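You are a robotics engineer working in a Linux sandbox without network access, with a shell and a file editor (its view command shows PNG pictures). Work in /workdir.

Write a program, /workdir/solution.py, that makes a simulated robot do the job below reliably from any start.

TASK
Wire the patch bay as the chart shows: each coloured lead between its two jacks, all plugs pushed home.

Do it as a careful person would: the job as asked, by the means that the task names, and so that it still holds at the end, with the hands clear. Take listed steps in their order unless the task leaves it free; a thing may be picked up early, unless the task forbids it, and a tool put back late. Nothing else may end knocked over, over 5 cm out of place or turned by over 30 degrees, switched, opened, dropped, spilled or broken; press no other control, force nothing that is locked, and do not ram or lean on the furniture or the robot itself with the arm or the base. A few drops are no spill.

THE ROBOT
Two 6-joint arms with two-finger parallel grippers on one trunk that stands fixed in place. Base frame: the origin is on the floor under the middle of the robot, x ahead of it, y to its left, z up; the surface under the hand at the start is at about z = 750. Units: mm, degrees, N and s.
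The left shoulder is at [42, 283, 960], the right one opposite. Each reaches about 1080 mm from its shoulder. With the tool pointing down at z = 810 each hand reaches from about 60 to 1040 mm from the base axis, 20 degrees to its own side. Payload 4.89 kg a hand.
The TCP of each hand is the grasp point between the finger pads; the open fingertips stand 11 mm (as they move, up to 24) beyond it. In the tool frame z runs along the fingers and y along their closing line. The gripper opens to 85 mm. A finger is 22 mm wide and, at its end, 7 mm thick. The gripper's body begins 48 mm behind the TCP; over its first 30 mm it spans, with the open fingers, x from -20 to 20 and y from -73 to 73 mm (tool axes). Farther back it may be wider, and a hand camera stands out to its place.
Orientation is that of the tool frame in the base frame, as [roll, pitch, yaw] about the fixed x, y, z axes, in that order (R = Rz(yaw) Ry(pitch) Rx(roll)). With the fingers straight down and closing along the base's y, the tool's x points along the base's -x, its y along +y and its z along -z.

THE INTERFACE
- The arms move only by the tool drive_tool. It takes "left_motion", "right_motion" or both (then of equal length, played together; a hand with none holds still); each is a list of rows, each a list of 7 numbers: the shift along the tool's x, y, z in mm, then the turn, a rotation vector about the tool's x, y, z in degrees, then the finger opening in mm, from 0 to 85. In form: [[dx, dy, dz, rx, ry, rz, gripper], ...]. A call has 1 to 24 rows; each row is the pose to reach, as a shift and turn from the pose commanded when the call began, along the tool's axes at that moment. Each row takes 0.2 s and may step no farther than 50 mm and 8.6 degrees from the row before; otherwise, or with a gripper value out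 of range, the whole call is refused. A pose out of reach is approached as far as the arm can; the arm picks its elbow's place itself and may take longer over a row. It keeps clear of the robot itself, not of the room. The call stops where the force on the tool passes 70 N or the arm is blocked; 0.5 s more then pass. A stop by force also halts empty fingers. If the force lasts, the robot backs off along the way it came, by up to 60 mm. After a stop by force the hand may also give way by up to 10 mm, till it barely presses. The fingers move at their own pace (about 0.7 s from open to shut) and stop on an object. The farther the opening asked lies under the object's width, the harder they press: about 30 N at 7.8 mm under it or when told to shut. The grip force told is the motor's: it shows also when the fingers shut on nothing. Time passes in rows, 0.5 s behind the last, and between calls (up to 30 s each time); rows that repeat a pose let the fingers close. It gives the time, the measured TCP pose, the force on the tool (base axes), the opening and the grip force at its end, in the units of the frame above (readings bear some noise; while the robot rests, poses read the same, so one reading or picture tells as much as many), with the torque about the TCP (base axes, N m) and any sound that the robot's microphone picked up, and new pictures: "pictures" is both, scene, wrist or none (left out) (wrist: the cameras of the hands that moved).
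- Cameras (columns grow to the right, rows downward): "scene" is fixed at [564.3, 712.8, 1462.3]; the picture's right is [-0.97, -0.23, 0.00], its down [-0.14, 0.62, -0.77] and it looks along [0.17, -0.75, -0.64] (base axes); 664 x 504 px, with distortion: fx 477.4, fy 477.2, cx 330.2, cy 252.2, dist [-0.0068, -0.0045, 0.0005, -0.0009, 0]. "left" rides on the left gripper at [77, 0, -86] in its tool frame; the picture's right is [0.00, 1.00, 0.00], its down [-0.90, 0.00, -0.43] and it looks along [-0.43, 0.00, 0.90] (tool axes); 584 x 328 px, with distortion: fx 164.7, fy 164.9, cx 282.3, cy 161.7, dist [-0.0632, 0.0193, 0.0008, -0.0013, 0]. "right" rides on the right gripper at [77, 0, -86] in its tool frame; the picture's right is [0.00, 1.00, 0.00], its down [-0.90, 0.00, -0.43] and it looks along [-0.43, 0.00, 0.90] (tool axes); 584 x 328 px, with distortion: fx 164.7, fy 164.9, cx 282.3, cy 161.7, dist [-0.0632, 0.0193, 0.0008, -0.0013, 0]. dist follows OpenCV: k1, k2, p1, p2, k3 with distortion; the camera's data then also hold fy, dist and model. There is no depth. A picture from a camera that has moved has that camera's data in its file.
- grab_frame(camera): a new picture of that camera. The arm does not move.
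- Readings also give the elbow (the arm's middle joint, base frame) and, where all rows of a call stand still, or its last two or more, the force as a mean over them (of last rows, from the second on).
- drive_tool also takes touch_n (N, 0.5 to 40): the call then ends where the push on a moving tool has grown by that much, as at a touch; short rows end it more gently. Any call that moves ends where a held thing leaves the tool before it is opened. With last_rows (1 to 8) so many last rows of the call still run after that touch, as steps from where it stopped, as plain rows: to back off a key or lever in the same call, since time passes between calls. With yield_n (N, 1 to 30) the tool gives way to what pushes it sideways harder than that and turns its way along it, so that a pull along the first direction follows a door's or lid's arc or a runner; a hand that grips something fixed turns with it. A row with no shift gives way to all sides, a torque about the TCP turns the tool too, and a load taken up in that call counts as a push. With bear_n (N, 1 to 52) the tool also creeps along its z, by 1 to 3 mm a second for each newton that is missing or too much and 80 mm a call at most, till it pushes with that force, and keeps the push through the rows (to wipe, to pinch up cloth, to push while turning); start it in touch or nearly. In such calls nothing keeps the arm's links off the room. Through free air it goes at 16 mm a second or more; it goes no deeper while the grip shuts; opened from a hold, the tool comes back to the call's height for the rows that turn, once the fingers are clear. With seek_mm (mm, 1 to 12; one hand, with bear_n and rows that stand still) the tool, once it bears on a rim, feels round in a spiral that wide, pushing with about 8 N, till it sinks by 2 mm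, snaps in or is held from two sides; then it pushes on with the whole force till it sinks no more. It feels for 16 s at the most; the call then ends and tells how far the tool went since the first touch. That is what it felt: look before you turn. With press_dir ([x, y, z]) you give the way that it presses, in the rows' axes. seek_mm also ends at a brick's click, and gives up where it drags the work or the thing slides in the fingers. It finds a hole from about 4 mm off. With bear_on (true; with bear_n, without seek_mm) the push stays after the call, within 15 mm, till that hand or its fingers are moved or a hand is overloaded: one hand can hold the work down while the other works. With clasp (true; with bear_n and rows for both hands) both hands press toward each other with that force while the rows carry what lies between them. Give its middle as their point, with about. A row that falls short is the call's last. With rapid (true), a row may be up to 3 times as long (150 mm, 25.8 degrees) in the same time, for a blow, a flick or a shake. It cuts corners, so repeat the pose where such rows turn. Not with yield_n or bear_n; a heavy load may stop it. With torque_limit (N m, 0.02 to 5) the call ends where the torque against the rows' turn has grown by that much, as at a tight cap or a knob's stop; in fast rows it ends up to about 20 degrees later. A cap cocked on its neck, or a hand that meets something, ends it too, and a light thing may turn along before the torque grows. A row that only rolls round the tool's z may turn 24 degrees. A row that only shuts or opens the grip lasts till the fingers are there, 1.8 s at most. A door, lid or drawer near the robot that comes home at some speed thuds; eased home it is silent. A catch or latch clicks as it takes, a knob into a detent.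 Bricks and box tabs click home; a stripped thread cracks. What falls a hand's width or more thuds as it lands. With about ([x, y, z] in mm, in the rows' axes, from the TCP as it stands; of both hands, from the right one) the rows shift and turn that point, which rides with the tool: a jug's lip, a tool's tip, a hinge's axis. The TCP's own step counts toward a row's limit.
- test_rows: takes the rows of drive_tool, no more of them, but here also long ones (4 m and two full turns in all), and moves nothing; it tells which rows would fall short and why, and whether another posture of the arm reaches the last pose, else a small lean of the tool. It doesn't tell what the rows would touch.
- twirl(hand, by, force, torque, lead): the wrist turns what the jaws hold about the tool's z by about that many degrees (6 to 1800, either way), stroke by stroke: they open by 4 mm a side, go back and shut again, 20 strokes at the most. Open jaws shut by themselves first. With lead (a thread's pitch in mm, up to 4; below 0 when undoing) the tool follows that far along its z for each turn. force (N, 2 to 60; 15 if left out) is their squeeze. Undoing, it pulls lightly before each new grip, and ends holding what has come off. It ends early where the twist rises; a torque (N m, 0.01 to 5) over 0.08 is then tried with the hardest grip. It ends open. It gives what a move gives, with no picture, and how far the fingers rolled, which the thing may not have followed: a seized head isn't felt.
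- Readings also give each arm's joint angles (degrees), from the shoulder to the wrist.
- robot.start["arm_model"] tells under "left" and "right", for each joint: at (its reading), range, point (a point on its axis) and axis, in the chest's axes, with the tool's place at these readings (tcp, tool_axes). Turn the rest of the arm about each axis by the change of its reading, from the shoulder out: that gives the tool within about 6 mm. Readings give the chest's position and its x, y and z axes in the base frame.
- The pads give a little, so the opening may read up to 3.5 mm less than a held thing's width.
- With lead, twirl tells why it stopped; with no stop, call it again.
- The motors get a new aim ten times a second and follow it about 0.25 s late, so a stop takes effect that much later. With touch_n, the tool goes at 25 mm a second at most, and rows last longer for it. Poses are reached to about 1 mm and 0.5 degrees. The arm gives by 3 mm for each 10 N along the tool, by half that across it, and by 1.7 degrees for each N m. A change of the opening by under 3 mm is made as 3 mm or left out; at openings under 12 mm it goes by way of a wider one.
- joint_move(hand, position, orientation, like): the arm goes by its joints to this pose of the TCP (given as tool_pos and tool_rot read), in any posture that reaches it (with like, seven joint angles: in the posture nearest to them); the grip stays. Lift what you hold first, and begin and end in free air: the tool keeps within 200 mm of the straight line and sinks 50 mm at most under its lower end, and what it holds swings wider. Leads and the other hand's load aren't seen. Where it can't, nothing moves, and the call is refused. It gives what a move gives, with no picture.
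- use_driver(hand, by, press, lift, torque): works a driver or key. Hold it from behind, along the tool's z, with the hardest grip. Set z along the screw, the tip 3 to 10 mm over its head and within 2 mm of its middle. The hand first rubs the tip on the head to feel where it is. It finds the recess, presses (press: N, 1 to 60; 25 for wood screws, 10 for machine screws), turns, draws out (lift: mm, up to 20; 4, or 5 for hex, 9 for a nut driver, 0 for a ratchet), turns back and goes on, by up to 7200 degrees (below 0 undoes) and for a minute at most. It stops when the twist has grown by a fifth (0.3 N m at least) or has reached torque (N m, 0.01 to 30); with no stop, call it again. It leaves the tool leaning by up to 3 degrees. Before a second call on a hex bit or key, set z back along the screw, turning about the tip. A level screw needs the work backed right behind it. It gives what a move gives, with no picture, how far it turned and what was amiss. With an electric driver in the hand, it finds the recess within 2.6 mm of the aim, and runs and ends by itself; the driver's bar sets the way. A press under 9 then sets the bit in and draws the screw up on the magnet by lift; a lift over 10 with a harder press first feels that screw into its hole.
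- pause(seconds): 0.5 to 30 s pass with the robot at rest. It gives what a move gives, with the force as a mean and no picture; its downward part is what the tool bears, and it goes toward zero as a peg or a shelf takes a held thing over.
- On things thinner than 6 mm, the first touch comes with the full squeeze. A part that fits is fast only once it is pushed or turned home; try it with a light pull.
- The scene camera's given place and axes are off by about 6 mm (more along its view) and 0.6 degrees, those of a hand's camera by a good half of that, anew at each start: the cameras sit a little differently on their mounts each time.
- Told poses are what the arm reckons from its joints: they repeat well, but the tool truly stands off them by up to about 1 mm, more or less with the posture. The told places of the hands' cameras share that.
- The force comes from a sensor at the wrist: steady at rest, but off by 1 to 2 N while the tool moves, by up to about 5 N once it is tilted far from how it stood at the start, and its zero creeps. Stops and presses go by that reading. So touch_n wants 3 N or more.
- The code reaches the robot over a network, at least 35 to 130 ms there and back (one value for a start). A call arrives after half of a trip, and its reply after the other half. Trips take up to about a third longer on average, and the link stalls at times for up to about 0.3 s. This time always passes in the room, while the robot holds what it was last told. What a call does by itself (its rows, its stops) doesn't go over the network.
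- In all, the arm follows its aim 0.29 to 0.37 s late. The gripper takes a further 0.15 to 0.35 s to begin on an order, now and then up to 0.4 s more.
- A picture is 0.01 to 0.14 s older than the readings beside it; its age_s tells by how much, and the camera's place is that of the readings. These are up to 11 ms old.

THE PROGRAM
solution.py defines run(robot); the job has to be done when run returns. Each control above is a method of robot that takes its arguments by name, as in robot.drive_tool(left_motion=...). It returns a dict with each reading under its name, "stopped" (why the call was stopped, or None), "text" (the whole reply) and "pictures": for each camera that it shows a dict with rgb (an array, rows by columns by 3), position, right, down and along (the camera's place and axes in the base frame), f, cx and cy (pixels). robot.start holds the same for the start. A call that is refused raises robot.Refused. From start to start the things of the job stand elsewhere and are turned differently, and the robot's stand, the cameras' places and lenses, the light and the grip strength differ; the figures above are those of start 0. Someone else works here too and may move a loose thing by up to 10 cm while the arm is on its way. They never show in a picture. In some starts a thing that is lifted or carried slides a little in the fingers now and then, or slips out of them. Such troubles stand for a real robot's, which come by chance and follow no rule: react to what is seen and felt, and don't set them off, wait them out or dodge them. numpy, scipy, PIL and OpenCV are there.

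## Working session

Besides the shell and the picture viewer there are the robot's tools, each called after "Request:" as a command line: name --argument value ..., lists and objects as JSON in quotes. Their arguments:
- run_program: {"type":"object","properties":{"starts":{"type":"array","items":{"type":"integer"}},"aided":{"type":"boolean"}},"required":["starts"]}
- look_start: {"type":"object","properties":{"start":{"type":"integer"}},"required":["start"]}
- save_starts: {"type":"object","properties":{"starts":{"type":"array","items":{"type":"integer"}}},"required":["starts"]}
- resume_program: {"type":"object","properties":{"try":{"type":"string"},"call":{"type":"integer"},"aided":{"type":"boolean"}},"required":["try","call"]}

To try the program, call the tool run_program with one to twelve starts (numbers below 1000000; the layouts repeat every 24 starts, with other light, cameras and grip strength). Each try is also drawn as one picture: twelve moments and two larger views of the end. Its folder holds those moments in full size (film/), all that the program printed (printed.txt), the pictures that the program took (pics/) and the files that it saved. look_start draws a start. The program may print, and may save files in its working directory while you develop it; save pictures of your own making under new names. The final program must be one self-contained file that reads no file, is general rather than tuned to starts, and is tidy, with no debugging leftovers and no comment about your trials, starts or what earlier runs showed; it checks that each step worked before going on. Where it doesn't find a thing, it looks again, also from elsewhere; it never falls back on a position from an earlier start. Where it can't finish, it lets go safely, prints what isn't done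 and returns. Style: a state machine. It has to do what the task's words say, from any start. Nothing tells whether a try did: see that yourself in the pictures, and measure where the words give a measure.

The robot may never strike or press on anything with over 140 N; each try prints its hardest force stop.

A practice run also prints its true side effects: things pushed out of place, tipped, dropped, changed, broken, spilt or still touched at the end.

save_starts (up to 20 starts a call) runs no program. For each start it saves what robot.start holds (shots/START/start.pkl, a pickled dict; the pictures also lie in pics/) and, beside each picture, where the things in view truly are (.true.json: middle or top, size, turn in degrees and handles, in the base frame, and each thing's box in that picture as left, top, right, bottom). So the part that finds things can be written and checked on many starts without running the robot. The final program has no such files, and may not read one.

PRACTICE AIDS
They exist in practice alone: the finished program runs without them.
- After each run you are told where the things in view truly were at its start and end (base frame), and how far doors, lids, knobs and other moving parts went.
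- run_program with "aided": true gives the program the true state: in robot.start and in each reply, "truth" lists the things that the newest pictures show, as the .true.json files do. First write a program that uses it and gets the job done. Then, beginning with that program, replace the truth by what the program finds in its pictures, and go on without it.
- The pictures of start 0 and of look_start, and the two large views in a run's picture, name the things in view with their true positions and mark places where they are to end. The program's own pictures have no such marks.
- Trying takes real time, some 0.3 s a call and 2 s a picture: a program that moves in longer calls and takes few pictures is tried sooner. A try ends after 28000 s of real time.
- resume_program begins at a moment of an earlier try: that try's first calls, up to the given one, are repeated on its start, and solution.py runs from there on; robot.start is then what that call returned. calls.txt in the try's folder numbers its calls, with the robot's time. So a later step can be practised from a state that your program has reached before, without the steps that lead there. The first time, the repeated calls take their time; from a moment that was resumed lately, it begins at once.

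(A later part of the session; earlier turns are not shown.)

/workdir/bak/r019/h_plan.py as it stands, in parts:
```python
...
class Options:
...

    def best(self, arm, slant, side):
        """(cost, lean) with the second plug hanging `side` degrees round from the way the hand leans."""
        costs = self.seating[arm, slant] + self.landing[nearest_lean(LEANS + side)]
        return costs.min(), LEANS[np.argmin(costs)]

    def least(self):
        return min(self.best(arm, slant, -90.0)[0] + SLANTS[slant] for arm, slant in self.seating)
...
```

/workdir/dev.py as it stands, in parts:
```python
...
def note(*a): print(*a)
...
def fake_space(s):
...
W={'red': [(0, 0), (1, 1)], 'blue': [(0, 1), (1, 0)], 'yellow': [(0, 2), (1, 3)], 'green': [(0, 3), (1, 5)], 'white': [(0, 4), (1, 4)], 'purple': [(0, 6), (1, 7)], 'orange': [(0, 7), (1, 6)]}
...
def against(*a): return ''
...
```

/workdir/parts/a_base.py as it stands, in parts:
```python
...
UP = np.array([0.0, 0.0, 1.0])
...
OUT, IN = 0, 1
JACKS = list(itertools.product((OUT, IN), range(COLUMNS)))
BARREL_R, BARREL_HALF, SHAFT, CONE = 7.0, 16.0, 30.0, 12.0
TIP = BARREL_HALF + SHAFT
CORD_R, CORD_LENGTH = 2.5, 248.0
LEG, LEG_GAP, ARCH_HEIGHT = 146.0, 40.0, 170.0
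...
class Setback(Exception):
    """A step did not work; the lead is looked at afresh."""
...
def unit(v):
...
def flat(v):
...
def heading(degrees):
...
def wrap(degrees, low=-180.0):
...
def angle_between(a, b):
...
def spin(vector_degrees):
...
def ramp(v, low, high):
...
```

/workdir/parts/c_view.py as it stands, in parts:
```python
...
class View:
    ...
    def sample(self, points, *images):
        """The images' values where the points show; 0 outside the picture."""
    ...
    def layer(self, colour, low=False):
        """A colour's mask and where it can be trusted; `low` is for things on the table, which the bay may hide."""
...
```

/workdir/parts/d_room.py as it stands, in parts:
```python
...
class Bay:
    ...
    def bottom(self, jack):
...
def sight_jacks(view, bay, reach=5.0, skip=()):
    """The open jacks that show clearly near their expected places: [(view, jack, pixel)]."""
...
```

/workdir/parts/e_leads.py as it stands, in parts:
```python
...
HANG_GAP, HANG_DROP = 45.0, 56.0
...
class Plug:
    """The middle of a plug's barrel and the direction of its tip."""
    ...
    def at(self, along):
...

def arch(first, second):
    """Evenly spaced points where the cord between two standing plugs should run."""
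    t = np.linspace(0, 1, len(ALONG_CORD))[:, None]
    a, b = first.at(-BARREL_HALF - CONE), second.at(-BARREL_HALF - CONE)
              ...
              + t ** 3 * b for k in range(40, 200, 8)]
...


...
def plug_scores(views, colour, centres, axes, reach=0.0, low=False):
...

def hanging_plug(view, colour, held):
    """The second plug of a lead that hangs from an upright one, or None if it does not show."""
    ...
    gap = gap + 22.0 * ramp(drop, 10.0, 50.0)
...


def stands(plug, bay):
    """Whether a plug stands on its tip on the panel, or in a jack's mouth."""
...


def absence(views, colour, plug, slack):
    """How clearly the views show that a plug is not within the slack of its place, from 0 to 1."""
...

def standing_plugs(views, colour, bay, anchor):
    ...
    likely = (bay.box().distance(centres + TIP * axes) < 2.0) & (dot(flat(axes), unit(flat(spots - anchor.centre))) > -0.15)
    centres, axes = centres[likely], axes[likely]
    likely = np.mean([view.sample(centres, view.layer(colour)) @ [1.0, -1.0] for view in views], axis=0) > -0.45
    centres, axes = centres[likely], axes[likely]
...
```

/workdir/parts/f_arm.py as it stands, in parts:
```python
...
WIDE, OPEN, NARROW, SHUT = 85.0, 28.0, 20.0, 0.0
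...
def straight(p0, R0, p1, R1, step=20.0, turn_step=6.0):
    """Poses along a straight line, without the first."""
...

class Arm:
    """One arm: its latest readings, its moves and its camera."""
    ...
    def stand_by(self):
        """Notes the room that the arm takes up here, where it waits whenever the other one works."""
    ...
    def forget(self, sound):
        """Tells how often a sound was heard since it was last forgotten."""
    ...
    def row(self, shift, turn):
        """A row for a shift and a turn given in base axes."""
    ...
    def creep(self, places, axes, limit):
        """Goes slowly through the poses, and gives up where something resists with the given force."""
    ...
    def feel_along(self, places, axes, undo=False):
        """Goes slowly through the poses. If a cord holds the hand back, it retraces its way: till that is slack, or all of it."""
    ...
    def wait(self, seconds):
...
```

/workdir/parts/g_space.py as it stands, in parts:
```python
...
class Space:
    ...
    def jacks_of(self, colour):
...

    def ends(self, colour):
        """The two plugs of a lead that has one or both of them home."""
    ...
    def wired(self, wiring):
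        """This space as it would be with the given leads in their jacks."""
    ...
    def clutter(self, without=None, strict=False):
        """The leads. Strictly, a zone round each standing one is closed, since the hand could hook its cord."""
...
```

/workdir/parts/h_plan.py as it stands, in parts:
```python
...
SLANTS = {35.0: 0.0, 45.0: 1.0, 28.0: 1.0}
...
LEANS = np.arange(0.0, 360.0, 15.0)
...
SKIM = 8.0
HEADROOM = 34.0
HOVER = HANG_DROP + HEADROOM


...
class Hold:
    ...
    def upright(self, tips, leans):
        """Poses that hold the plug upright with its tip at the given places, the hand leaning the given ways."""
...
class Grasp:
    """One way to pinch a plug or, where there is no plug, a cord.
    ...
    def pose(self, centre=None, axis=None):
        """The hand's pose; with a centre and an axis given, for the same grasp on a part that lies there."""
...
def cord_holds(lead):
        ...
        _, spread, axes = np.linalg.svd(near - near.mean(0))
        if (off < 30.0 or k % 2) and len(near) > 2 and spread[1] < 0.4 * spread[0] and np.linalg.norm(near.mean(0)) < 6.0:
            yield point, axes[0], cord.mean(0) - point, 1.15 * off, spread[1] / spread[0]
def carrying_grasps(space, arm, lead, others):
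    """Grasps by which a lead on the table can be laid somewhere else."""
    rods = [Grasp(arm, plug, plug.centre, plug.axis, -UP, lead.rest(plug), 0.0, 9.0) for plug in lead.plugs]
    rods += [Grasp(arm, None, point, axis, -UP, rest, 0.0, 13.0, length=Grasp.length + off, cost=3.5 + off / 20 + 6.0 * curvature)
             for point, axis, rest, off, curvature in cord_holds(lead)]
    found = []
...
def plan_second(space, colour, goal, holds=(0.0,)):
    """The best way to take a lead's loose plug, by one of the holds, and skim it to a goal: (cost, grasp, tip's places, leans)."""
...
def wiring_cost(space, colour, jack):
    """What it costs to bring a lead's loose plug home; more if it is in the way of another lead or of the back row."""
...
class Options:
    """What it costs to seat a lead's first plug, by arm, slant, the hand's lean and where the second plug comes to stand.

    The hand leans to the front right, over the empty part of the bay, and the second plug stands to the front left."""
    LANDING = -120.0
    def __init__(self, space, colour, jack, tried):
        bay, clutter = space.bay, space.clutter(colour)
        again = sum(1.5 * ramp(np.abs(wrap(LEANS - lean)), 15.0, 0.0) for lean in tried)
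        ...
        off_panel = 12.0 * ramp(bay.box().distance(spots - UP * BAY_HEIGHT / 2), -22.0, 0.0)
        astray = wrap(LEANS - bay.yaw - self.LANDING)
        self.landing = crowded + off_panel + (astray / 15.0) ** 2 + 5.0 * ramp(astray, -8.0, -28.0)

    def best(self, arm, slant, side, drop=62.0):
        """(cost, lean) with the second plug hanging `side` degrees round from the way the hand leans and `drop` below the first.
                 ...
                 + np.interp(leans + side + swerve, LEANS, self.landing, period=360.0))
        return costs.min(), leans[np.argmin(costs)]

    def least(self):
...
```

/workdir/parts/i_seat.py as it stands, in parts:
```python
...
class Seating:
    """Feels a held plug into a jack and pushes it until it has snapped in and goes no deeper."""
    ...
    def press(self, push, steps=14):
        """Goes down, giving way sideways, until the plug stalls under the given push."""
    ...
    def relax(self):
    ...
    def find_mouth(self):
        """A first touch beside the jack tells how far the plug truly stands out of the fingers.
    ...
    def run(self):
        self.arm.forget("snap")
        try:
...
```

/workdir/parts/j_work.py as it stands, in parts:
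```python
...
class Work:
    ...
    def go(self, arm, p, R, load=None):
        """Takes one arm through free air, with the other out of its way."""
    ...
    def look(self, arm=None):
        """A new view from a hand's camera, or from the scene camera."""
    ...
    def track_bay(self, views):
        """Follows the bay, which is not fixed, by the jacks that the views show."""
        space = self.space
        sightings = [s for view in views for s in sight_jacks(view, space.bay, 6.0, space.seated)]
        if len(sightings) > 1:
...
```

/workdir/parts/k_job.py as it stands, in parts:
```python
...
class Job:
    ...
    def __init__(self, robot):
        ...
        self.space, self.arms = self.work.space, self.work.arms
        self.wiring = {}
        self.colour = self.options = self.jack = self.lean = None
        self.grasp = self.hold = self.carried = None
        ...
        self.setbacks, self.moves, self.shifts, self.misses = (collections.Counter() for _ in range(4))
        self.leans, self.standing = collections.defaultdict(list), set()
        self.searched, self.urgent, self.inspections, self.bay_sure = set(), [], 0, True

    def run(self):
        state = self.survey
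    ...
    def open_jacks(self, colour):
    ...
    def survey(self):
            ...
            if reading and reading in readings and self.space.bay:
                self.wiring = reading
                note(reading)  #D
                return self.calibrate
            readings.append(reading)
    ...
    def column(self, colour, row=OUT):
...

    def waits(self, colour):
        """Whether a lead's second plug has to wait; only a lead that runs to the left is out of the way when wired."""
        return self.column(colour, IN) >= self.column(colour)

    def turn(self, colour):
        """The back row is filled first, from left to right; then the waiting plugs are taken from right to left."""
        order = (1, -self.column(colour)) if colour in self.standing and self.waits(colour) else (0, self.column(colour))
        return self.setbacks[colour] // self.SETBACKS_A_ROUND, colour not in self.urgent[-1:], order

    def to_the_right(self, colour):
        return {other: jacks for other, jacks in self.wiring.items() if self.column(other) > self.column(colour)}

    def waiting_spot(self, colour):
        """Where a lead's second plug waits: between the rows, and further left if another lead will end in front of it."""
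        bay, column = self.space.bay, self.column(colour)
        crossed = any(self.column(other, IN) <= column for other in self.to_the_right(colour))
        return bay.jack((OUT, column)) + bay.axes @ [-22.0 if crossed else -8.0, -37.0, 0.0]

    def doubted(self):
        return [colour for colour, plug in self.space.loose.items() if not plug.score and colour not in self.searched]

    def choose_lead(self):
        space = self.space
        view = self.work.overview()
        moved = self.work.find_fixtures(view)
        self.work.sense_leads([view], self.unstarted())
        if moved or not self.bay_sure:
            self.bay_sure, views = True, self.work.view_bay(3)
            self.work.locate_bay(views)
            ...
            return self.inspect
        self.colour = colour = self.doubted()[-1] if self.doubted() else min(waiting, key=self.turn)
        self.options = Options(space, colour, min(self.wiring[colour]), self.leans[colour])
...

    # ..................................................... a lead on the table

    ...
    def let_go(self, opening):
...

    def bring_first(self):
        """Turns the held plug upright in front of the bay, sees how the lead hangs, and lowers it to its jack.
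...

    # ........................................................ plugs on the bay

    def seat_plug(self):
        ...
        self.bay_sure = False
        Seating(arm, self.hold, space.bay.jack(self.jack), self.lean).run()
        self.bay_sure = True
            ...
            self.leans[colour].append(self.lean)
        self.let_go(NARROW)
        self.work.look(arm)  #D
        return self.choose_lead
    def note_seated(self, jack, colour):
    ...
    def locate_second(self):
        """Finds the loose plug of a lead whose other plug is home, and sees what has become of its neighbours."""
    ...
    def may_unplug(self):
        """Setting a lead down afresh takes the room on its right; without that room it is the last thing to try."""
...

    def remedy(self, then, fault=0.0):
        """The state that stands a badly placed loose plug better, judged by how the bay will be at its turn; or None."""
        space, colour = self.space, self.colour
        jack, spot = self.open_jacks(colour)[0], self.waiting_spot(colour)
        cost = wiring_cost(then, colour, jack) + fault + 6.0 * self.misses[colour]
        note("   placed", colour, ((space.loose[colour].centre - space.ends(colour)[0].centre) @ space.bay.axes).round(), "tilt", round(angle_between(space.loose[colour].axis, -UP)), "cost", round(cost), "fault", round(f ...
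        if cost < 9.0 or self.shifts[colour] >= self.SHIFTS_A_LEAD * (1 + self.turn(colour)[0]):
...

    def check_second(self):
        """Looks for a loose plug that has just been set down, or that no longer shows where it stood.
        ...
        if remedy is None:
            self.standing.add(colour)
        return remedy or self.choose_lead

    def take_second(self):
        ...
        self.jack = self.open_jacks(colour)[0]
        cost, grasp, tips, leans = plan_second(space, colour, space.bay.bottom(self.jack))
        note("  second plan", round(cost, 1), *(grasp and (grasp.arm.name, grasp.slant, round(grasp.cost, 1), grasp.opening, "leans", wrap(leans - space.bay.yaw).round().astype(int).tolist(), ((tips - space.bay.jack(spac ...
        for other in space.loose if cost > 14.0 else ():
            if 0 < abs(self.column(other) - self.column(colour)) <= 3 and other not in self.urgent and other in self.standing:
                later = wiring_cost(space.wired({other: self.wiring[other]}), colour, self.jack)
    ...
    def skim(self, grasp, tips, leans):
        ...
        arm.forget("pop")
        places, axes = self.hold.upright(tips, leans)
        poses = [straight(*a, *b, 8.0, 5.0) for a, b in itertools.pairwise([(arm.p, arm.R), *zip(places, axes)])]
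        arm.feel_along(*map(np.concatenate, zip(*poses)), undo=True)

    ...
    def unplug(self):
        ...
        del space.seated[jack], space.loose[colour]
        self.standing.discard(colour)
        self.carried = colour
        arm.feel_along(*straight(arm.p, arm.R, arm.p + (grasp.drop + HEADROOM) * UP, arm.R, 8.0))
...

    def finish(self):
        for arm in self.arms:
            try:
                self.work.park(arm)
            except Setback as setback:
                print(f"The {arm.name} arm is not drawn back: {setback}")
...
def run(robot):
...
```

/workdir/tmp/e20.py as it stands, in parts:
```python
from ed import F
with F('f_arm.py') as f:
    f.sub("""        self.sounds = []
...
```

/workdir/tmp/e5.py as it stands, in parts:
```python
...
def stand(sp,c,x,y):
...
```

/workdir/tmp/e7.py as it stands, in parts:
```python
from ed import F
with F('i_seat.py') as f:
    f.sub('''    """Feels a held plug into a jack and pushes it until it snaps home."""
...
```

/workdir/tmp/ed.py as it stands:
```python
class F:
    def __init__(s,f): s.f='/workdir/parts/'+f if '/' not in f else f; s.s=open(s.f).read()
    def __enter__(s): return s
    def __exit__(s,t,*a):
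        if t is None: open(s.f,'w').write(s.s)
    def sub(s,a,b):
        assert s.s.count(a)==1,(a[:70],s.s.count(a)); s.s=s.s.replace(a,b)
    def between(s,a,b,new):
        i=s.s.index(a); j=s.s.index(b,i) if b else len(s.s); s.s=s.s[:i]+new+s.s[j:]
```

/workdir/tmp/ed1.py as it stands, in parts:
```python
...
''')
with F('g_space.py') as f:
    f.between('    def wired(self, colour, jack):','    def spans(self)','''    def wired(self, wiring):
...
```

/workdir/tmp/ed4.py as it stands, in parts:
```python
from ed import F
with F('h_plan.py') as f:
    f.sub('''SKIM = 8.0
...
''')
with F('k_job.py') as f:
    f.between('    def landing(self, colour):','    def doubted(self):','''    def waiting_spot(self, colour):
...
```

```bash
cd /workdir && python3 - <<'E'
import re,glob,collections
rows=[]
for d in sorted(glob.glob('runs/024_start*')):
    prev=st=None; cur=None
    for l in open(d+'/log.txt'):
        m=re.match(r'\[ *([\d.]+) c(\d+) p(\d+)\] +(.*)',l)
        if not m: continue
        t=m[4]
        if t.startswith('STATE'):
            if cur: rows.append(cur); cur=None
            prev=st; st=t.split()[1:]
            if st[0]=='seat_plug' and prev[0]=='take_second': cur=[d[-2:],st[1],[],[]]
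        elif cur and t.startswith('peck'):
            cur[2].append(t.split()[-1]); cur[3]=[]
        elif cur and t.startswith('seat'):
            v=[float(x) for x in re.findall(r'-?[\d.]+',t)]
            cur[3].append(f'{-v[2]:.1f}/{v[5]:.0f}'+('T' if len(v)>6 else ''))
for r in rows[:26]: print(r[0],r[1][:3],' '.join(r[2]),'|',' '.join(r[3][:14]))
print(collections.Counter(len(r[2]) for r in rows), sum(any('T' in x for x in r[3]) for r in rows), len(rows))
print(sorted(float(r[2][-1]) for r in rows if r[2]))
E
grep -n "def sunk" -A12 parts/d_room.py; grep -n "def sight_jacks" -A32 parts/d_room.py; grep -h "END real" runs/02[0234]_*/log.txt | tr '\n' ' ' | sed 's/\[[^]]*\] END real//g'
```

```text
58 blu -2.0 7.2 | 8.9/3 10.6/6 11.1/7 15.2/6 17.1/5 17.1/9 17.1/11 18.4/13 19.6/17 24.9/12 29.1/8 29.8/14 29.9/18 29.9/10
58 ora 0.4 7.7 | 9.8/3 11.5/6 14.6/3 16.9/4 18.0/8 18.4/10 18.5/10 19.5/14 25.1/9 27.7/10 29.6/12 29.7/17 29.7/10
58 pur 1.0 1.3 -0.2 0.7 -0.1 6.2 | 9.0/1 8.9/7 9.6/9 9.9/10 10.4/11 10.6/12 10.6/-10 6.1/2T 9.3/3 10.6/6 11.6/8 15.0/5 16.6/7 16.7/10
58 whi 1.1 1.3 -0.2 4.5 | 7.7/1 9.6/3 11.2/6 11.7/8 14.7/6 16.3/6 17.1/9 17.1/10 17.4/15 19.7/17 26.4/11 29.7/11 30.0/16 30.0/19
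58 gre 1.9 0.3 -0.3 8.9 | 8.9/8 9.4/10 9.7/11 10.1/12 10.1/12 9.4/-1 7.9/0T 9.4/3 11.1/6 11.6/7 16.0/4 16.6/8 17.0/10 18.4/12
58 yel 1.2 0.1 9.0 | 9.2/9 9.2/10 9.8/11 9.9/12 7.7/0 7.5/-1T 7.7/5 7.8/8 7.9/9 8.0/13 8.0/1 8.0/-0T 9.9/3 11.5/6
58 red -0.5 6.6 | 9.4/1 10.6/4 13.9/3 16.7/3 17.7/7 18.2/9 18.5/10 18.9/12 19.0/12 19.8/16 26.8/9 29.5/9 29.7/14 29.8/19
59 blu 1.9 1.5 7.4 | 9.1/1 10.1/5 11.0/8 11.2/9 14.4/5 16.6/7 17.0/9 17.1/11 17.1/16 17.8/20 19.0/23 28.4/13 30.0/15 30.1/18
59 ora 1.3 6.9 | 9.0/-0 10.6/4 11.9/6 16.2/3 17.4/5 18.1/8 18.6/10 18.8/11 19.4/15 26.5/9 29.3/9 30.0/13 30.0/19 30.0/10
59 pur 1.6 10.7 | 11.8/6 15.8/3 17.1/5 18.0/8 18.3/10 18.7/12 19.3/16 25.7/10 29.2/10 29.6/14 29.5/18 29.5/11
59 whi -0.1 1.1 -0.0 7.3 | 7.4/5 7.5/8 7.6/10 7.6/3 8.8/-1T 8.9/4 9.0/6 10.1/9 10.5/10 10.8/11 8.1/-0 7.6/0T 9.8/3 11.2/6
59 gre 0.9 10.3 | 11.4/7 14.1/6 15.7/6 17.2/7 17.1/10 17.6/14 18.7/16 19.9/19 27.6/11 29.8/12 29.9/16 29.9/19 29.9/12
63 blu 0.5 10.8 | 11.8/7 16.3/4 17.7/6 18.2/9 18.4/10 19.5/14 24.9/10 27.3/10 29.7/11 29.8/15 29.8/18 29.8/12
63 ora 1.4 -0.1 7.1 | 8.8/3 10.0/7 10.5/8 11.0/10 11.0/12 7.8/0 6.4/1T 8.6/3 8.8/8 8.8/10 6.9/0 6.4/0T 9.0/0 10.4/4
63 pur 2.2 8.2 | 9.4/4 10.6/5 14.5/5 15.5/6 16.5/7 16.7/10 16.8/11 18.0/14 18.4/16 25.7/11 28.9/10 29.3/14 29.4/17 29.3/11
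63 whi 1.3 10.6 | 12.0/7 16.3/3 16.8/7 17.6/10 17.8/10 19.1/15 23.4/11 25.7/11 29.6/11 29.7/16 29.7/20 29.6/10
63 gre 0.5 9.8 | 11.3/5 14.3/5 16.9/4 17.4/9 17.9/10 18.1/11 19.5/14 24.1/10 26.7/11 29.6/10 29.6/16 29.7/20 29.6/21 29.7/12
63 yel 0.5 -0.3 8.7 | 9.2/9 9.7/10 9.9/11 7.3/-0 6.9/1T 7.5/5 7.6/9 7.7/11 7.7/1 7.4/-0T 9.9/3 11.0/5 15.1/3 16.6/6
63 red 1.6 8.2 | 10.1/3 11.2/5 15.7/3 17.3/5 18.0/9 18.2/9 18.6/11 18.7/11 19.8/15 24.9/11 29.5/9 29.8/12 29.8/18 29.9/11
65 blu -0.6 7.0 | 9.6/2 11.0/5 12.0/7 15.9/4 17.3/6 18.2/8 18.7/10 18.6/11 19.6/14 25.9/9 29.1/10 30.0/13 30.1/16 30.1/18
65 ora 0.3 7.9 | 10.3/2 11.8/6 15.2/3 17.4/5 18.3/8 18.7/10 18.9/11 19.9/15 25.2/10 28.1/10 29.8/12 29.9/19 29.8/9
65 pur 1.0 10.7 | 11.8/7 16.0/4 17.5/7 18.0/9 18.4/11 18.5/12 19.6/15 25.3/10 27.8/10 29.8/12 29.9/17 29.9/12
65 whi 1.2 7.6 | 9.0/4 9.1/7 10.4/9 10.7/11 10.7/-10 5.8/0T 9.3/2 10.8/4 14.4/4 17.0/4 17.1/9 17.3/10 17.6/10 18.9/14
65 gre 0.7 11.0 | 14.4/3 16.9/3 17.7/7 18.0/8 18.5/10 18.9/12 18.9/12 19.8/16 26.5/10 29.4/10 29.9/14 29.9/18 29.9/11
65 yel 0.4 6.0 | 8.8/2 10.4/4 11.4/6 15.4/4 17.2/6 17.7/8 18.1/10 18.2/10 19.2/15 19.6/18 27.8/10 29.6/13 29.6/17 29.6/10
65 red 1.7 6.2 | 9.4/1 10.7/3 11.9/6 16.0/3 17.6/5 18.1/8 18.7/10 18.7/11 19.4/15 19.6/19 28.9/9 30.0/13 30.0/17 30.0/10
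Counter({2: 55, 3: 8, 4: 6, 6: 1, 10: 1}) 14 71
[4.5, 4.7, 5.0, 5.1, 5.2, 5.3, 5.8, 6.0, 6.0, 6.1, 6.2, 6.2, 6.2, 6.3, 6.6, 6.6, 6.8, 6.9, 7.0, 7.1, 7.1, 7.2, 7.3, 7.4, 7.4, 7.6, 7.6, 7.6, 7.7, 7.7, 7.8, 7.8, 7.8, 7.9, 8.0, 8.1, 8.2, 8.2, 8.2, 8.4, 8.6, 8.7, 8.9, 8.9, 9.0, 9.0, 9.0, 9.2, 9.4, 9.7, 9.8, 10.1, 10.2, 10.3, 10.4, 10.4, 10.5, 10.6, 10.6, 10.6, 10.7, 10.7, 10.7, 10.7, 10.8, 11.0, 11.0, 11.1, 11.3, 11.4, 11.4]
97:    def sunk(self, tips):
98-        """How deep these tips would be in the case, where there is no jack to take them."""
99-        off_jack = np.linalg.norm(flat(tips[..., None, :] - self.jacks()), axis=-1).min(-1)
100-        return np.maximum(-2.0 - self.box().distance(tips), 0.0) * ramp(off_jack, 4.0, 8.0)
101-
102-
103-def match_pattern(layers, size, pattern, yaws, edge):
104-    """Slides a weighted pattern of (layer, cell offset, weight) over top views: (cell, yaw, strength)."""
105-    n = size - 2 * edge
106-    best = (None, 0.0, -np.inf)
107-    for yaw in yaws:
108-        total = np.zeros((n, n), np.float32)
109-        for layer, offset, weight in pattern(yaw):
138:def sight_jacks(view, bay, reach=5.0, skip=()):
139-    """The open jacks that show clearly near their expected places: [(view, jack, pixel)]."""
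140-    step, found = 0.5, []
141-    place = view.pose()[0]
142-    for jack in JACKS:
143-        way = bay.jack(jack) - place
144-        if jack in skip or angle_between(way, -UP) > 58 or np.linalg.norm(way) > 340:
145-            continue
146-        grid = plane_grid(bay.jack(jack), bay.axes, (reach + 12, reach + 12), step)
147-        grey, clear = view.sample(grid, view.grey, view.clear)
148-        response = ring_response(grey, step)[24:-24, 24:-24]
149-        i, j = np.unravel_index(np.argmax(response), response.shape)
150-        inside = 0 < i < len(response) - 1 and 0 < j < len(response) - 1
151-        if not inside or response[i, j] < 0.1 or clear[i + 4:i + 45, j + 4:j + 45].min() < 0.9:
152-            continue
153-        shift = [0.5 * (a - c) / (a - 2 * b + c - 1e-9) for a, b, c in (response[i - 1:i + 2, j], response[i, j - 1:j + 2])]
154-        found.append((view, jack, view.project(grid[i + 24, j + 24] + step * bay.axes[:, :2] @ shift)))
155-    return found
156-
157-
158-def fit_bay(sightings, bay, camera=None):
159-    """The bay's pose that explains the sightings; with a camera given, that camera's mount is fitted too."""
160-    groups = [(view, list(group)) for view, group in itertools.groupby(sightings, key=lambda s: s[0])]
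161-    slack = np.r_[0.8, 0.8, 0.8, 0.15, 0.15, 0.15]
162-
163-    def misfit(x):
164-        trial = Bay(bay.centre + x[:3], bay.yaw + x[3])
165-        parts = [x[:4] / [30.0, 30.0, 0.2, 5.0], x[4:10] / np.r_[3.0, 3.0, 5.0, 0.4, 0.4, 0.4]]
166-        for k, (view, group) in enumerate(groups):
167-            own = x[10 + 6 * k:16 + 6 * k]
168-            mount = (x[4:10] if view.camera is camera else view.camera.mount) + own * slack
169-            error = view.project([trial.jack(jack) for _, jack, _ in group], mount) - [pixel for _, _, pixel in group]
170-            parts += [np.arcsinh(error.ravel() / 0.4), own * 2.0]
 692  669  619  661  708  798  656  671  1385  1319  1392  1382  1269  1233  3785  3295  2913  2795  2787  2861  3040  3804  2662  3957  2938  3512 
```

```bash
cd /workdir/tmp && cat > ed25.py <<'E'
from ed import F
with F('a_base.py') as f:
    f.sub("TIP = BARREL_HALF + SHAFT\n", "TIP, MOUTH = BARREL_HALF + SHAFT, 10.0\n")
with F('e_leads.py') as f:
    f.sub('''def arch(first, second):''', '''def resting_plug(bay, jack):
    """A plug that only stands in a jack's mouth."""
    return Plug(bay.jack(jack) + UP * (TIP - MOUTH), -UP)


def arch(first, second):''')
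    f.between('def hanging_plug(', 'def stands(', '''def hanging_plug(close, wide, colour, held):
    """The second plug of a lead that hangs from an upright one, or None. The wide view tells how far off the close one shows it."""
    way, gap, drop, tilt = (grid.reshape(-1, 1) for grid in np.mgrid[0:360:3.0, -15:16:2.5, -18:100:4.0, 0.0:0.3:0.2])
    gap = gap + 12.0 * ramp(drop, 5.0, 50.0)
    centres = held.centre + heading(way[:, 0]) * (HANG_GAP + gap) - UP * (HANG_DROP + drop)
    axes = unit(-UP - tilt * heading(way[:, 0]))
    likely = np.flatnonzero(close.sample(centres, close.layer(colour)).prod(-1) > 0.2)
    if len(likely) == 0:
        return None
    near, far = (plug_scores([view], colour, centres[likely], axes[likely], 3.0) for view in (close, wide))
    best = np.argmax(near + 0.7 * far - 0.03 * np.hypot(gap[likely, 0] / 10.0, drop[likely, 0] / 25.0))
    plug = Plug(centres[likely[best]], axes[likely[best]], near[best])
    note("   hanging", (plug.centre - held.centre).round(), tilt[likely[best]].round(1), round(near[best], 2), round(far[best], 2), against(plug, close, colour))  #D
    return plug if plug.score > 0.5 else None


''')
    f.sub('''    centres, axes = centres[likely], axes[likely]
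    likely = np.mean(''', '''    mouths = [resting_plug(bay, jack).centre for jack in JACKS if 16.0 < np.linalg.norm(flat(bay.jack(jack) - anchor.centre)) < 110.0]
    centres, axes = np.r_[centres[likely], mouths], np.r_[axes[likely], np.tile(-UP, (len(mouths), 1))]
    likely = np.mean(''')
    f.sub('''def absence(views''', '''def rests_in(plug, bay, jack):
    """Whether a plug has sunk into a jack's mouth."""
    offset = plug.at(TIP) - bay.jack(jack)
    return np.linalg.norm(flat(offset)) < 4.0 and offset[2] < -0.5 * MOUTH and angle_between(plug.axis, -UP) < 12.0


def absence(views''')
with F('h_plan.py') as f:
    f.sub('''        if (off < 30.0 or k % 2) and len(near) > 2''', '''        if (off < 45.0 or k % 2) and len(near) > 2''')
    f.sub('''    """Grasps by which a lead on the table can be laid somewhere else."""''',
          '''    """Grasps by which a lead on the table can be laid somewhere else. A cord that is pinched at its bend keeps a kink."""''')
    f.sub("cost=3.5 + off / 20 + 6.0 * curvature)", "\n                   cost=3.0 + 7.0 * ramp(off, 36.0, 20.0) + max(off - 40.0, 0.0) / 12 + 6.0 * curvature)".replace("\n", "\n",1))
    f.sub("length=Grasp.length + off, \n", "length=Grasp.length + off,\n")
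    f.between('''    The hand leans to the front right, over''', '''        bay, clutter = space.bay''', '''    The hand leans to the right, over the empty part of the bay, and the second plug stands in front, if possible toward `landing`."""

    def __init__(self, space, colour, jack, landing, tried):
''')
    f.sub("bay.yaw - self.LANDING)", "bay.yaw - landing)")
    f.between('''    def best(self, arm, slant, side, drop''', '''        return costs.min(), leans''', '''    def best(self, arm, slant, side):
        """(cost, lean) with the second plug standing `side` degrees round from the way the hand leans."""
        leans = np.arange(0.0, 360.0, 5.0)
        costs = (np.interp(leans, LEANS, self.seating[arm, slant], period=360.0)
                 + np.interp(leans + side, LEANS, self.landing, period=360.0))
''')
with F('i_seat.py') as f:
    f.between('''    def run(self):''', '''        self.arm.forget("snap")''', '''    def stand(self):
        """Only stands the plug in the jack's mouth, where it cannot fall over."""
        self.arm.forget("snap")
        try:
            self.find_mouth()
            self.press(self.FEEL_N, 5)
        finally:
            self.relax()

    def push_home(self):
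''')
with F('k_job.py') as f:
    f.sub("        self.wiring = {}\n        self.colour", "        self.wiring, self.berths = {}, {}\n        self.colour")
    f.sub("                self.wiring = reading\n", "                self.wiring = reading\n                self.allot_berths()\n")
    f.between('''    def waits(self, colour):''', '''    def doubted(self):''', '''    def waits(self, colour):
        """Whether a lead's second plug has to wait, since it would bar the way to another lead's jack in the back row."""
        return any(self.column(other) <= self.column(colour, IN) for other in self.to_the_right(colour))

    def allot_berths(self):
        """Gives each waiting plug a front jack to stand in, if one is to spare; the others wait on the panel."""
        self.berths = {}
        for colour in sorted(filter(self.waits, self.wiring), key=self.column):
            needed = [jack for other, jacks in self.wiring.items() for jack in jacks if other not in self.berths]
            spare = [(IN, column) for column in (self.column(colour), self.column(colour) - 1) if column >= 0]
            if spare := [jack for jack in spare if jack not in [*needed, *self.berths.values()]]:
                self.berths[colour] = spare[0]

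    def turn(self, colour):
        """Leads go in from left to right. A plug waits on the panel no longer than it must; berths are left last, from the right."""
        order = (0, self.column(colour))
        if colour in self.stowed:
            order = (1, -self.column(colour)) if colour in self.berths else (0, self.column(colour, IN) + 0.5)
        return self.setbacks[colour] // self.SETBACKS_A_ROUND, colour not in self.urgent[-1:], order

    def to_the_right(self, colour):
        return {other: jacks for other, jacks in self.wiring.items() if self.column(other) > self.column(colour)}

    def landing(self, colour):
        """Which way from the first plug the second should stand: in front, or further left if it has to wait on the panel."""
        return -120.0 if self.waits(colour) and colour not in self.berths else -97.0

''')
    f.sub("self.leans, self.standing = collections", "self.leans, self.stowed = collections")
    f.between('''        self.colour = colour = self.doubted()[-1]''', '''    # ..................................................... a lead on the table''', '''        due = min(waiting, key=self.turn)
        self.colour = colour = (self.doubted() or [due])[-1]
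        self.options = Options(space, colour, min(self.wiring[colour]), self.landing(colour), self.leans[colour])
        if not space.jacks_of(colour):
            return self.find_lead
        if self.misses[colour] >= 3 and self.may_unplug():
            return self.unplug
        return self.take_second if colour == due and (colour in self.stowed or not self.waits(colour)) else self.stow_second

''')
    f.between('''    def bring_first(self):''', '''    # ........................................................ plugs on the bay''', '''    def see_hang(self):
        """Where the second plug hangs from the upright held one, and which way it points, in the hand's axes; or None."""
        arm = self.grasp.arm
        arm.wait(1.0)
        held, view = self.hold.plug(arm), self.work.look(arm)
        note("   in hand", against(held, view, self.colour))  #D
        self.work.track_bay([view])
        loose = hanging_plug(view, self.work.look(), self.colour, held)
        return loose and Plug((loose.centre - held.centre) @ arm.R, loose.axis @ arm.R)

    def bring_first(self):
        """Turns the held plug upright in front of the bay, sees how the lead hangs, and chooses the hand's lean."""
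        grasp, arm, bay = self.grasp, self.grasp.arm, self.space.bay
        self.jack, lean = min(self.wiring[self.colour]), self.options.best(arm, grasp.slant, grasp.side)[1]
        shifts = np.array(list(itertools.product((-70.0, 0.0, 70.0, 140.0), (-90.0, -130.0, -180.0, -240.0), (180.0, 210.0, 240.0))))
        p, R = self.hold.upright(bay.jack(self.jack) + shifts @ bay.axes.T, lean)
        cost = self.space.cost(arm, p, R, arm.span, self.space.clutter(strict=True), 16.0, grasp.load)
        self.work.go(arm, p[np.argmin(cost + np.linalg.norm(shifts, axis=1) / 300)], R, grasp.load)
        hang = self.see_hang()
        if hang is None and self.setbacks[self.colour] < 2:
            raise Setback("the lead does not hang freely")
        rest, drop = np.cross(grasp.inward, grasp.axis), grasp.drop
        if hang:
            rest, drop = grasp.pose()[1] @ arm.R.T @ spin(UP * SWERVE) @ flat(arm.R @ hang.centre), -arm.R[2] @ hang.centre
        self.grasp = grasp = dataclasses.replace(grasp, rest=rest, drop=drop)
        cost, self.lean = self.options.best(arm, grasp.slant, grasp.side)
        note("   side", round(grasp.side), round(cost, 1), self.jack, wrap(self.lean - bay.yaw).round(), "drop", round(drop))  #D
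        if cost > self.options.least() + 20.0:
            raise Setback("the lead hangs the wrong way round")
        return functools.partial(self.land_second, hang or Plug(drop * self.hold.axis, self.hold.axis, 0.0))

    def landing_spot(self):
        """Where the second plug's tip is set down: under the place that its cord will hold it in, or in a jack close by."""
        space, colour, grasp = self.space, self.colour, self.grasp
        gap = max(np.linalg.norm(grasp.rest), HANG_GAP)
        if self.waits(colour) and colour not in self.berths:
            return space.bay.jack(self.jack) + gap * heading(self.lean + grasp.side)
        spot = space.bay.jack(self.jack) + min(gap + 12.0, 70.0) * heading(self.lean + grasp.side)
        mouths = [space.bay.jack((IN, self.column(colour))), space.bay.jack(self.berths.get(colour, max(self.wiring[colour])))]
        return next((mouth for mouth in mouths[::-1] if np.linalg.norm(mouth - spot) < 17.0), spot)

    def land_second(self, hang):
        """Sets the hanging plug down first, and then brings the held one over its jack."""
        grasp, arm = self.grasp, self.grasp.arm
        R = self.hold.upright(np.zeros(3), self.lean)[1]

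        def touching(height):
            tip = R @ (hang.at(TIP) - TIP * self.hold.axis)
            return self.hold.upright(self.landing_spot() - tip + height * UP, self.lean)

        self.work.go(arm, *touching(HEADROOM), grasp.load)
        arm.tether = arm.p
        self.searched.clear()
        seen = self.see_hang()
        if hang.score and seen and np.linalg.norm(seen.centre - hang.centre) > 30.0:
            raise Setback("the hanging plug has caught on something")
        hang = seen or hang
        note("   landing", ((self.landing_spot() - self.space.bay.jack(self.jack)) @ self.space.bay.axes).round(), "shift", ((touching(HEADROOM)[0] - arm.p) @ self.space.bay.axes).round())  #D
        poses = [(arm.p, arm.R), touching(16.0), touching(-13.0)]
        arm.creep(*joined(poses, 4.0), 9.0)
        self.work.look(arm)  #D
        return self.seat_plug

''')
    f.between('''        Seating(arm, self.hold''', '''        self.let_go(NARROW)
        self.work.look(arm)  #D''', '''        seating = Seating(arm, self.hold, space.bay.jack(self.jack), self.lean)
        if self.jack in self.wiring[colour]:
            seating.push_home()
            self.note_seated(self.jack, colour)
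        else:
            seating.stand()
            space.loose[colour], self.misses[colour] = resting_plug(space.bay, self.jack), 0
            self.stowed.add(colour)
        self.bay_sure = True
        if self.jack[0] == OUT and self.open_jacks(colour):
            space.loose[colour] = Plug(self.landing_spot() + TIP * UP, -UP, 0.0)
            self.leans[colour].append(self.lean)
''')
    f.between('''    def remedy(self, then''', '''        note("   placed"''', '''    def remedy(self, then, fault=0.0):
        """The state that stands a badly placed loose plug better, judged by how the bay will be when it is taken; or None."""
        space, colour, jack = self.space, self.colour, self.jack
        spot = space.ends(colour)[0].at(BARREL_HALF) + HANG_GAP * heading(space.bay.yaw + self.landing(colour))
        cost = wiring_cost(then, colour, jack) + fault + 6.0 * self.misses[colour]
''')
    f.sub('''"tilt", round(angle_between(space.loose[colour].axis, -UP)), "cost"''', '''"tip", ((space.loose[colour].at(TIP) - space.ends(colour)[0].at(BARREL_HALF)) @ space.bay.axes).round(), "tilt", round(angle_between(space.loose[colour].axis, -UP)), "cost"''')
    f.between('''    def check_second(self):''', '''        cost, grasp, tips, leans = plan_second(space, colour, space.bay.bottom(self.jack))''', '''    def stow_second(self):
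        """Sees that a loose plug is where it can wait: in its berth, or else upright on the panel, since a leaning one slides."""
        space, colour = self.space, self.colour
        self.locate_second()
        self.jack, plug = self.berths.get(colour, self.open_jacks(colour)[0]), space.loose[colour]
        if colour in self.berths and not rests_in(plug, space.bay, self.jack):
            return self.remedy(space) or self.bring_second
        note("   rests", colour, ((plug.at(TIP) - space.bay.jack(self.jack)) @ space.bay.axes).round()) if colour in self.berths else None  #D
        if colour not in self.berths:
            ahead = {other: jacks for other, jacks in self.to_the_right(colour).items() if self.column(other) <= self.jack[1]}
            tilt = angle_between(plug.axis, -UP) - 14.0 * self.shifts[colour]
            if remedy := self.remedy(space.wired(ahead), 10.0 * ramp(tilt, 12.0, 22.0)):
                return remedy
        if self.waits(colour):
            self.stowed.add(colour)
        return self.choose_lead

    def take_second(self):
        """Finds the loose plug whose turn it is; if its neighbours are as they were, it goes to its jack."""
        self.locate_second()
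        self.jack = self.open_jacks(self.colour)[0]
        return self.choose_lead if self.doubted() else self.remedy(self.space) or self.bring_second

    def bring_second(self):
        """Skims the loose plug to the chosen jack, unless a neighbour had better go first."""
        space, colour = self.space, self.colour
''')
    f.sub("other not in self.urgent and other in self.standing:", "other not in self.urgent and {colour, other} <= self.stowed:")
    f.sub('''        places, axes = self.hold.upright(tips, leans)
        poses = [straight(*a, *b, 8.0, 5.0) for a, b in itertools.pairwise([(arm.p, arm.R), *zip(places, axes)])]
        arm.feel_along(*map(np.concatenate, zip(*poses)), undo=True)''', '''        arm.feel_along(*joined([(arm.p, arm.R), *zip(*self.hold.upright(tips, leans))], 8.0), undo=True)''')
    f.sub("        self.standing.discard(colour)\n        self.carried", "        self.stowed.discard(colour)\n        self.carried")
    f.sub("                self.standing.discard(colour)\n", "                self.stowed.discard(colour)\n")
    f.sub("                    self.standing.add(colour)\n", "                    self.stowed.add(colour)\n")
    f.sub('''    def finish(self):
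        for arm''', '''    def finish(self):
        if self.grasp is not None:
            with contextlib.suppress(Setback):
                self.let_go(OPEN)
        for arm''')
with F('f_arm.py') as f:
    f.sub('''class Arm:''', '''def joined(poses, step):
    """Poses along straight lines from each given one to the next, without the first."""
    return map(np.concatenate, zip(*(straight(*a, *b, step, 5.0) for a, b in itertools.pairwise(poses))))


class Arm:''')
with F('h_plan.py') as f:
    f.sub("HEADROOM = 34.0\n", "HEADROOM = 34.0\nSWERVE = -10.0\n")
E
python3 ed25.py && cd .. && grep -n "standing\b\|waiting_spot\|check_second\|LANDING" parts/*.py | grep -v '"""\|standing cord\|standing leads\|standing one' ; grep -n "length=Grasp.length" -A2 parts/h_plan.py; sed -n 1,161p parts/c_view.py | grep -n "def layer" -A28
```

```text
parts/j_work.py:147:    def sense_standing(self, views, sure):
parts/j_work.py:156:                if close or missing > 0.15: note("   standing", colour, round(seen.score, 2), (seen.centre - space.loose[colour].centre).round(1), "absence", round(missing, 2), against(plug, views[-1], colour))  #D
parts/k_job.py:118:        self.work.sense_standing([view], self.searched)
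parts/k_job.py:363:                    self.work.sense_standing(self.views, self.searched)
164:    rods += [Grasp(arm, None, point, axis, -UP, rest, 0.0, 13.0, length=Grasp.length + off,
165-                   cost=3.0 + 7.0 * ramp(off, 36.0, 20.0) + max(off - 40.0, 0.0) / 12 + 6.0 * curvature)
166-             for point, axis, rest, off, curvature in cord_holds(lead)]
137:    def layer(self, colour, low=False):
138-        """A colour's mask and where it can be trusted; `low` is for things on the table, which the bay may hide."""
139-        if (colour, low) not in self.layers:
140-            others = np.max([self.mask(other) for other in HUES if other != colour], axis=0)
141-            solid = cv2.erode(others, np.ones((3, 3), np.uint8))
142-            known = self.clear * (1 - self.on_chart) * (1 - low * self.on_bay) * ramp(solid, 0.9, 0.6)
143-            own = self.mask("shaded white" if colour == "white" and not low else colour)
144-            self.layers[colour, low] = np.dstack([cv2.GaussianBlur(own, (0, 0), 0.7), known]).astype(np.float32)
145-        return self.layers[colour, low]
146-
147-    @functools.cached_property
148-    def shades(self):
149-        """Brightness and tint, scaled so that a step of 1 is a clear edge; then how white a pixel is, and whether it shows."""
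150-        red, green, blue = np.moveaxis(np.log(cv2.GaussianBlur(self.rgb, (0, 0), 0.6) + 0.03), -1, 0)
151-        tints = cv2.GaussianBlur(np.dstack([red - blue, red + blue - 2 * green]), (0, 0), 0.8)
152-        white = (ramp(np.abs(tints[..., 0] - 0.06), 0.26, 0.14) * ramp(np.abs(tints[..., 1] + 0.04), 0.22, 0.12)
153-                 * ramp(self.grey / self.mat_level, 0.35, 0.6))
154-        return np.dstack([3.0 * green, 6.0 * tints, white * self.clear]).astype(np.float32)
155-
156-
157-def plane_grid(centre, axes, half, step):
158-    """Points on a plane; the first index runs along axes[:, 0], the second along axes[:, 1]."""
159-    a, b = (np.arange(-round(h / step), round(h / step) + 1) * step for h in half)
160-    return centre + a[:, None, None] * axes[:, 0] + b[None, :, None] * axes[:, 1]
161-
```

```bash
cd /workdir/tmp && cat > ed25b.py <<'E'
from ed import F
with F('k_job.py') as f:
    f.sub("spot = space.ends(colour)[0].at(BARREL_HALF) + HANG_GAP", "spot = space.bay.jack((OUT, self.column(colour))) + HANG_GAP")
with F('g_space.py') as f:
    f.sub('''    def ends(self, colour):''', '''    def taken(self):
        """The jacks that a plug is home in or stands in."""
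        return [jack for jack in JACKS if jack in self.seated or any(rests_in(plug, self.bay, jack) for plug in self.loose.values())]

    def ends(self, colour):''')
with F('j_work.py') as f:
    f.sub("sight_jacks(view, space.bay, 6.0, space.seated)", "sight_jacks(view, space.bay, 6.0, space.taken())")
E
python3 ed25b.py; cat > g1.py <<'E'
from dev import *
import dev; dev.note=lambda *a:None
globals()['note']=lambda *a:None
B={'yellow':(1,2),'green':(1,3),'purple':(1,5)}
for s in map(int,sys.argv[1:]):
    sp,V,_=fake_space(s)
    for a in sp.arms: a.stand_by(); a.parked=True
    bay=sp.bay; out=[]
    def land(c,d):
        o=Options(sp,c,W[c][0],d,[]); best=min((o.best(a,sl,-89.)[0]+SLANTS[sl],o.best(a,sl,-89.)[1],a.name[0]) for a,sl in o.seating)
        way=best[1]-89; sp.seated[W[c][0]]=c; sp.loose[c]=Plug(bay.jack(W[c][0])+(45 if c=='red' else 55)*heading(way)+TIP*UP,-UP)
        out.append(f'{c[0].upper()}{best[2]}{wrap(way-bay.yaw):.0f}')
    def bring(c,j):
        cost,g,tips,leans=plan_second(sp,c,bay.bottom(j)); out.append(f'{c[0]}{cost:.0f}')
        if j in W[c]: sp.seated[j]=c; sp.loose.pop(c)
        else: sp.loose[c]=resting_plug(bay,j)
    land('red',-120); land('blue',-97); bring('blue',W['blue'][1]); bring('red',W['red'][1])
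    for c in ('yellow','green','white','purple','orange'):
        land(c,-97); bring(c,B.get(c,W[c][1]))
    for c in ('purple','green','yellow'): bring(c,W[c][1])
    print(s,' '.join(out),flush=True)
E
cd .. && (./py tmp/g1.py 0 1 2 3 4 5 6 7 8 9 10 11 > tmp/g1a.txt 2>&1 & ./py tmp/g1.py 12 13 14 15 16 17 18 19 20 21 22 23 > tmp/g1b.txt 2>&1; wait); cat tmp/g1a.txt tmp/g1b.txt
```

```text
0 Rr-105 Br-90 b4 r9 Yr-90 y3 Gr-90 g3 Wr-90 w3 Pr-90 p3 Or-95 o3 p4 g4 y3
1 Rr-112 Br-97 b3 r5 Yr-97 y3 Gr-97 g3 Wr-97 w3 Pr-97 p3 Or-102 o3 p4 g5 y3
2 Rr-104 Br-99 b5 r6 Yr-99 y3 Gr-99 g3 Wr-99 w3 Pr-99 p3 Or-129 o3 p4 g4 y3
3 Rl-112 Bl-97 b3 r5 Yl-97 y3 Gl-97 g3 Wl-97 w3 Pl-97 p3 Ol-97 o3 p4 g5 y3
4 Rr-104 Br-99 b5 r6 Yr-99 y3 Gr-99 g3 Wr-99 w3 Pr-99 p3 Or-99 o3 p4 g4 y3
5 Rr-105 Br-105 b3 r7 Yr-105 y3 Gr-105 g4 Wr-105 w4 Pr-120 p3 Or-135 o3 p4 g4 y3
6 Rr-104 Br-99 b5 r6 Yr-99 y3 Gr-99 g3 Wr-99 w3 Pr-99 p3 Or-84 o3 p4 g4 y3
7 Rr-105 Br-100 b4 r6 Yr-100 y3 Gr-100 g3 Wr-100 w3 Pr-100 p3 Or-100 o3 p4 g4 y3
8 Rr-102 Br-102 b5 r15 Yr-102 y3 Gr-102 g3 Wr-102 w3 Pr-102 p3 Or-107 o3 p4 g4 y3
9 Rr-109 Br-94 b3 r5 Yr-94 y3 Gr-94 g3 Wr-94 w3 Pr-94 p3 Or-124 o3 p4 g4 y3
10 Rr-112 Br-97 b3 r5 Yr-97 y3 Gr-97 g3 Wr-97 w3 Pr-97 p3 Or-97 o3 p4 g5 y3
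11 Rr-107 Br-107 b3 r6 Yr-107 y4 Gr-107 g5 Wr-107 w5 Pr-107 p3 Or-122 o3 p4 g4 y3
12 Rr-109 Br-94 b3 r6 Yr-94 y3 Gr-94 g3 Wr-94 w3 Pr-94 p3 Or-94 o3 p4 g4 y3
13 Rr-105 Br-100 b3 r6 Yr-100 y3 Gr-100 g3 Wr-100 w3 Pr-100 p3 Or-130 o3 p4 g4 y3
14 Rr-109 Br-94 b3 r5 Yr-94 y3 Gr-94 g3 Wr-94 w3 Pr-94 p3 Or-94 o3 p4 g4 y3
15 Rr-114 Br-99 b3 r5 Yr-99 y3 Gr-99 g3 Wr-99 w3 Pr-99 p3 Or-129 o3 p4 g4 y3
16 Rr-108 Br-93 b3 r7 Yr-93 y3 Gr-93 g3 Wr-93 w3 Pr-93 p3 Or-93 o3 p4 g4 y3
17 Rr-103 Br-103 b5 r14 Yr-103 y3 Gr-103 g3 Wr-103 w3 Pr-103 p3 Or-103 o3 p4 g4 y3
18 Rr-102 Br-102 b5 r8 Yr-102 y3 Gr-102 g3 Wr-102 w3 Pr-102 p3 Or-102 o3 p4 g4 y3
19 Rr-102 Br-102 b5 r8 Yr-102 y3 Gr-102 g3 Wr-102 w3 Pr-102 p3 Or-102 o3 p4 g4 y3
20 Rr-105 Br-95 b4 r7 Yr-95 y3 Gr-95 g3 Wr-95 w3 Pr-95 p3 Or-120 o3 p4 g4 y3
21 Rl-110 Br-95 b3 r5 Yr-95 y3 Gr-95 g3 Wr-95 w3 Pr-95 p3 Or-65 o3 p4 g4 y3
22 Rr-106 Br-91 b4 r6 Yr-91 y3 Gr-91 g3 Wr-91 w3 Pr-91 p3 Or-106 o3 p4 g4 y3
23 Rr-110 Br-110 b3 r5 Yr-95 y3 Gr-95 g3 Wr-95 w3 Pr-95 p3 Or-95 o3 p4 g4 y3
```

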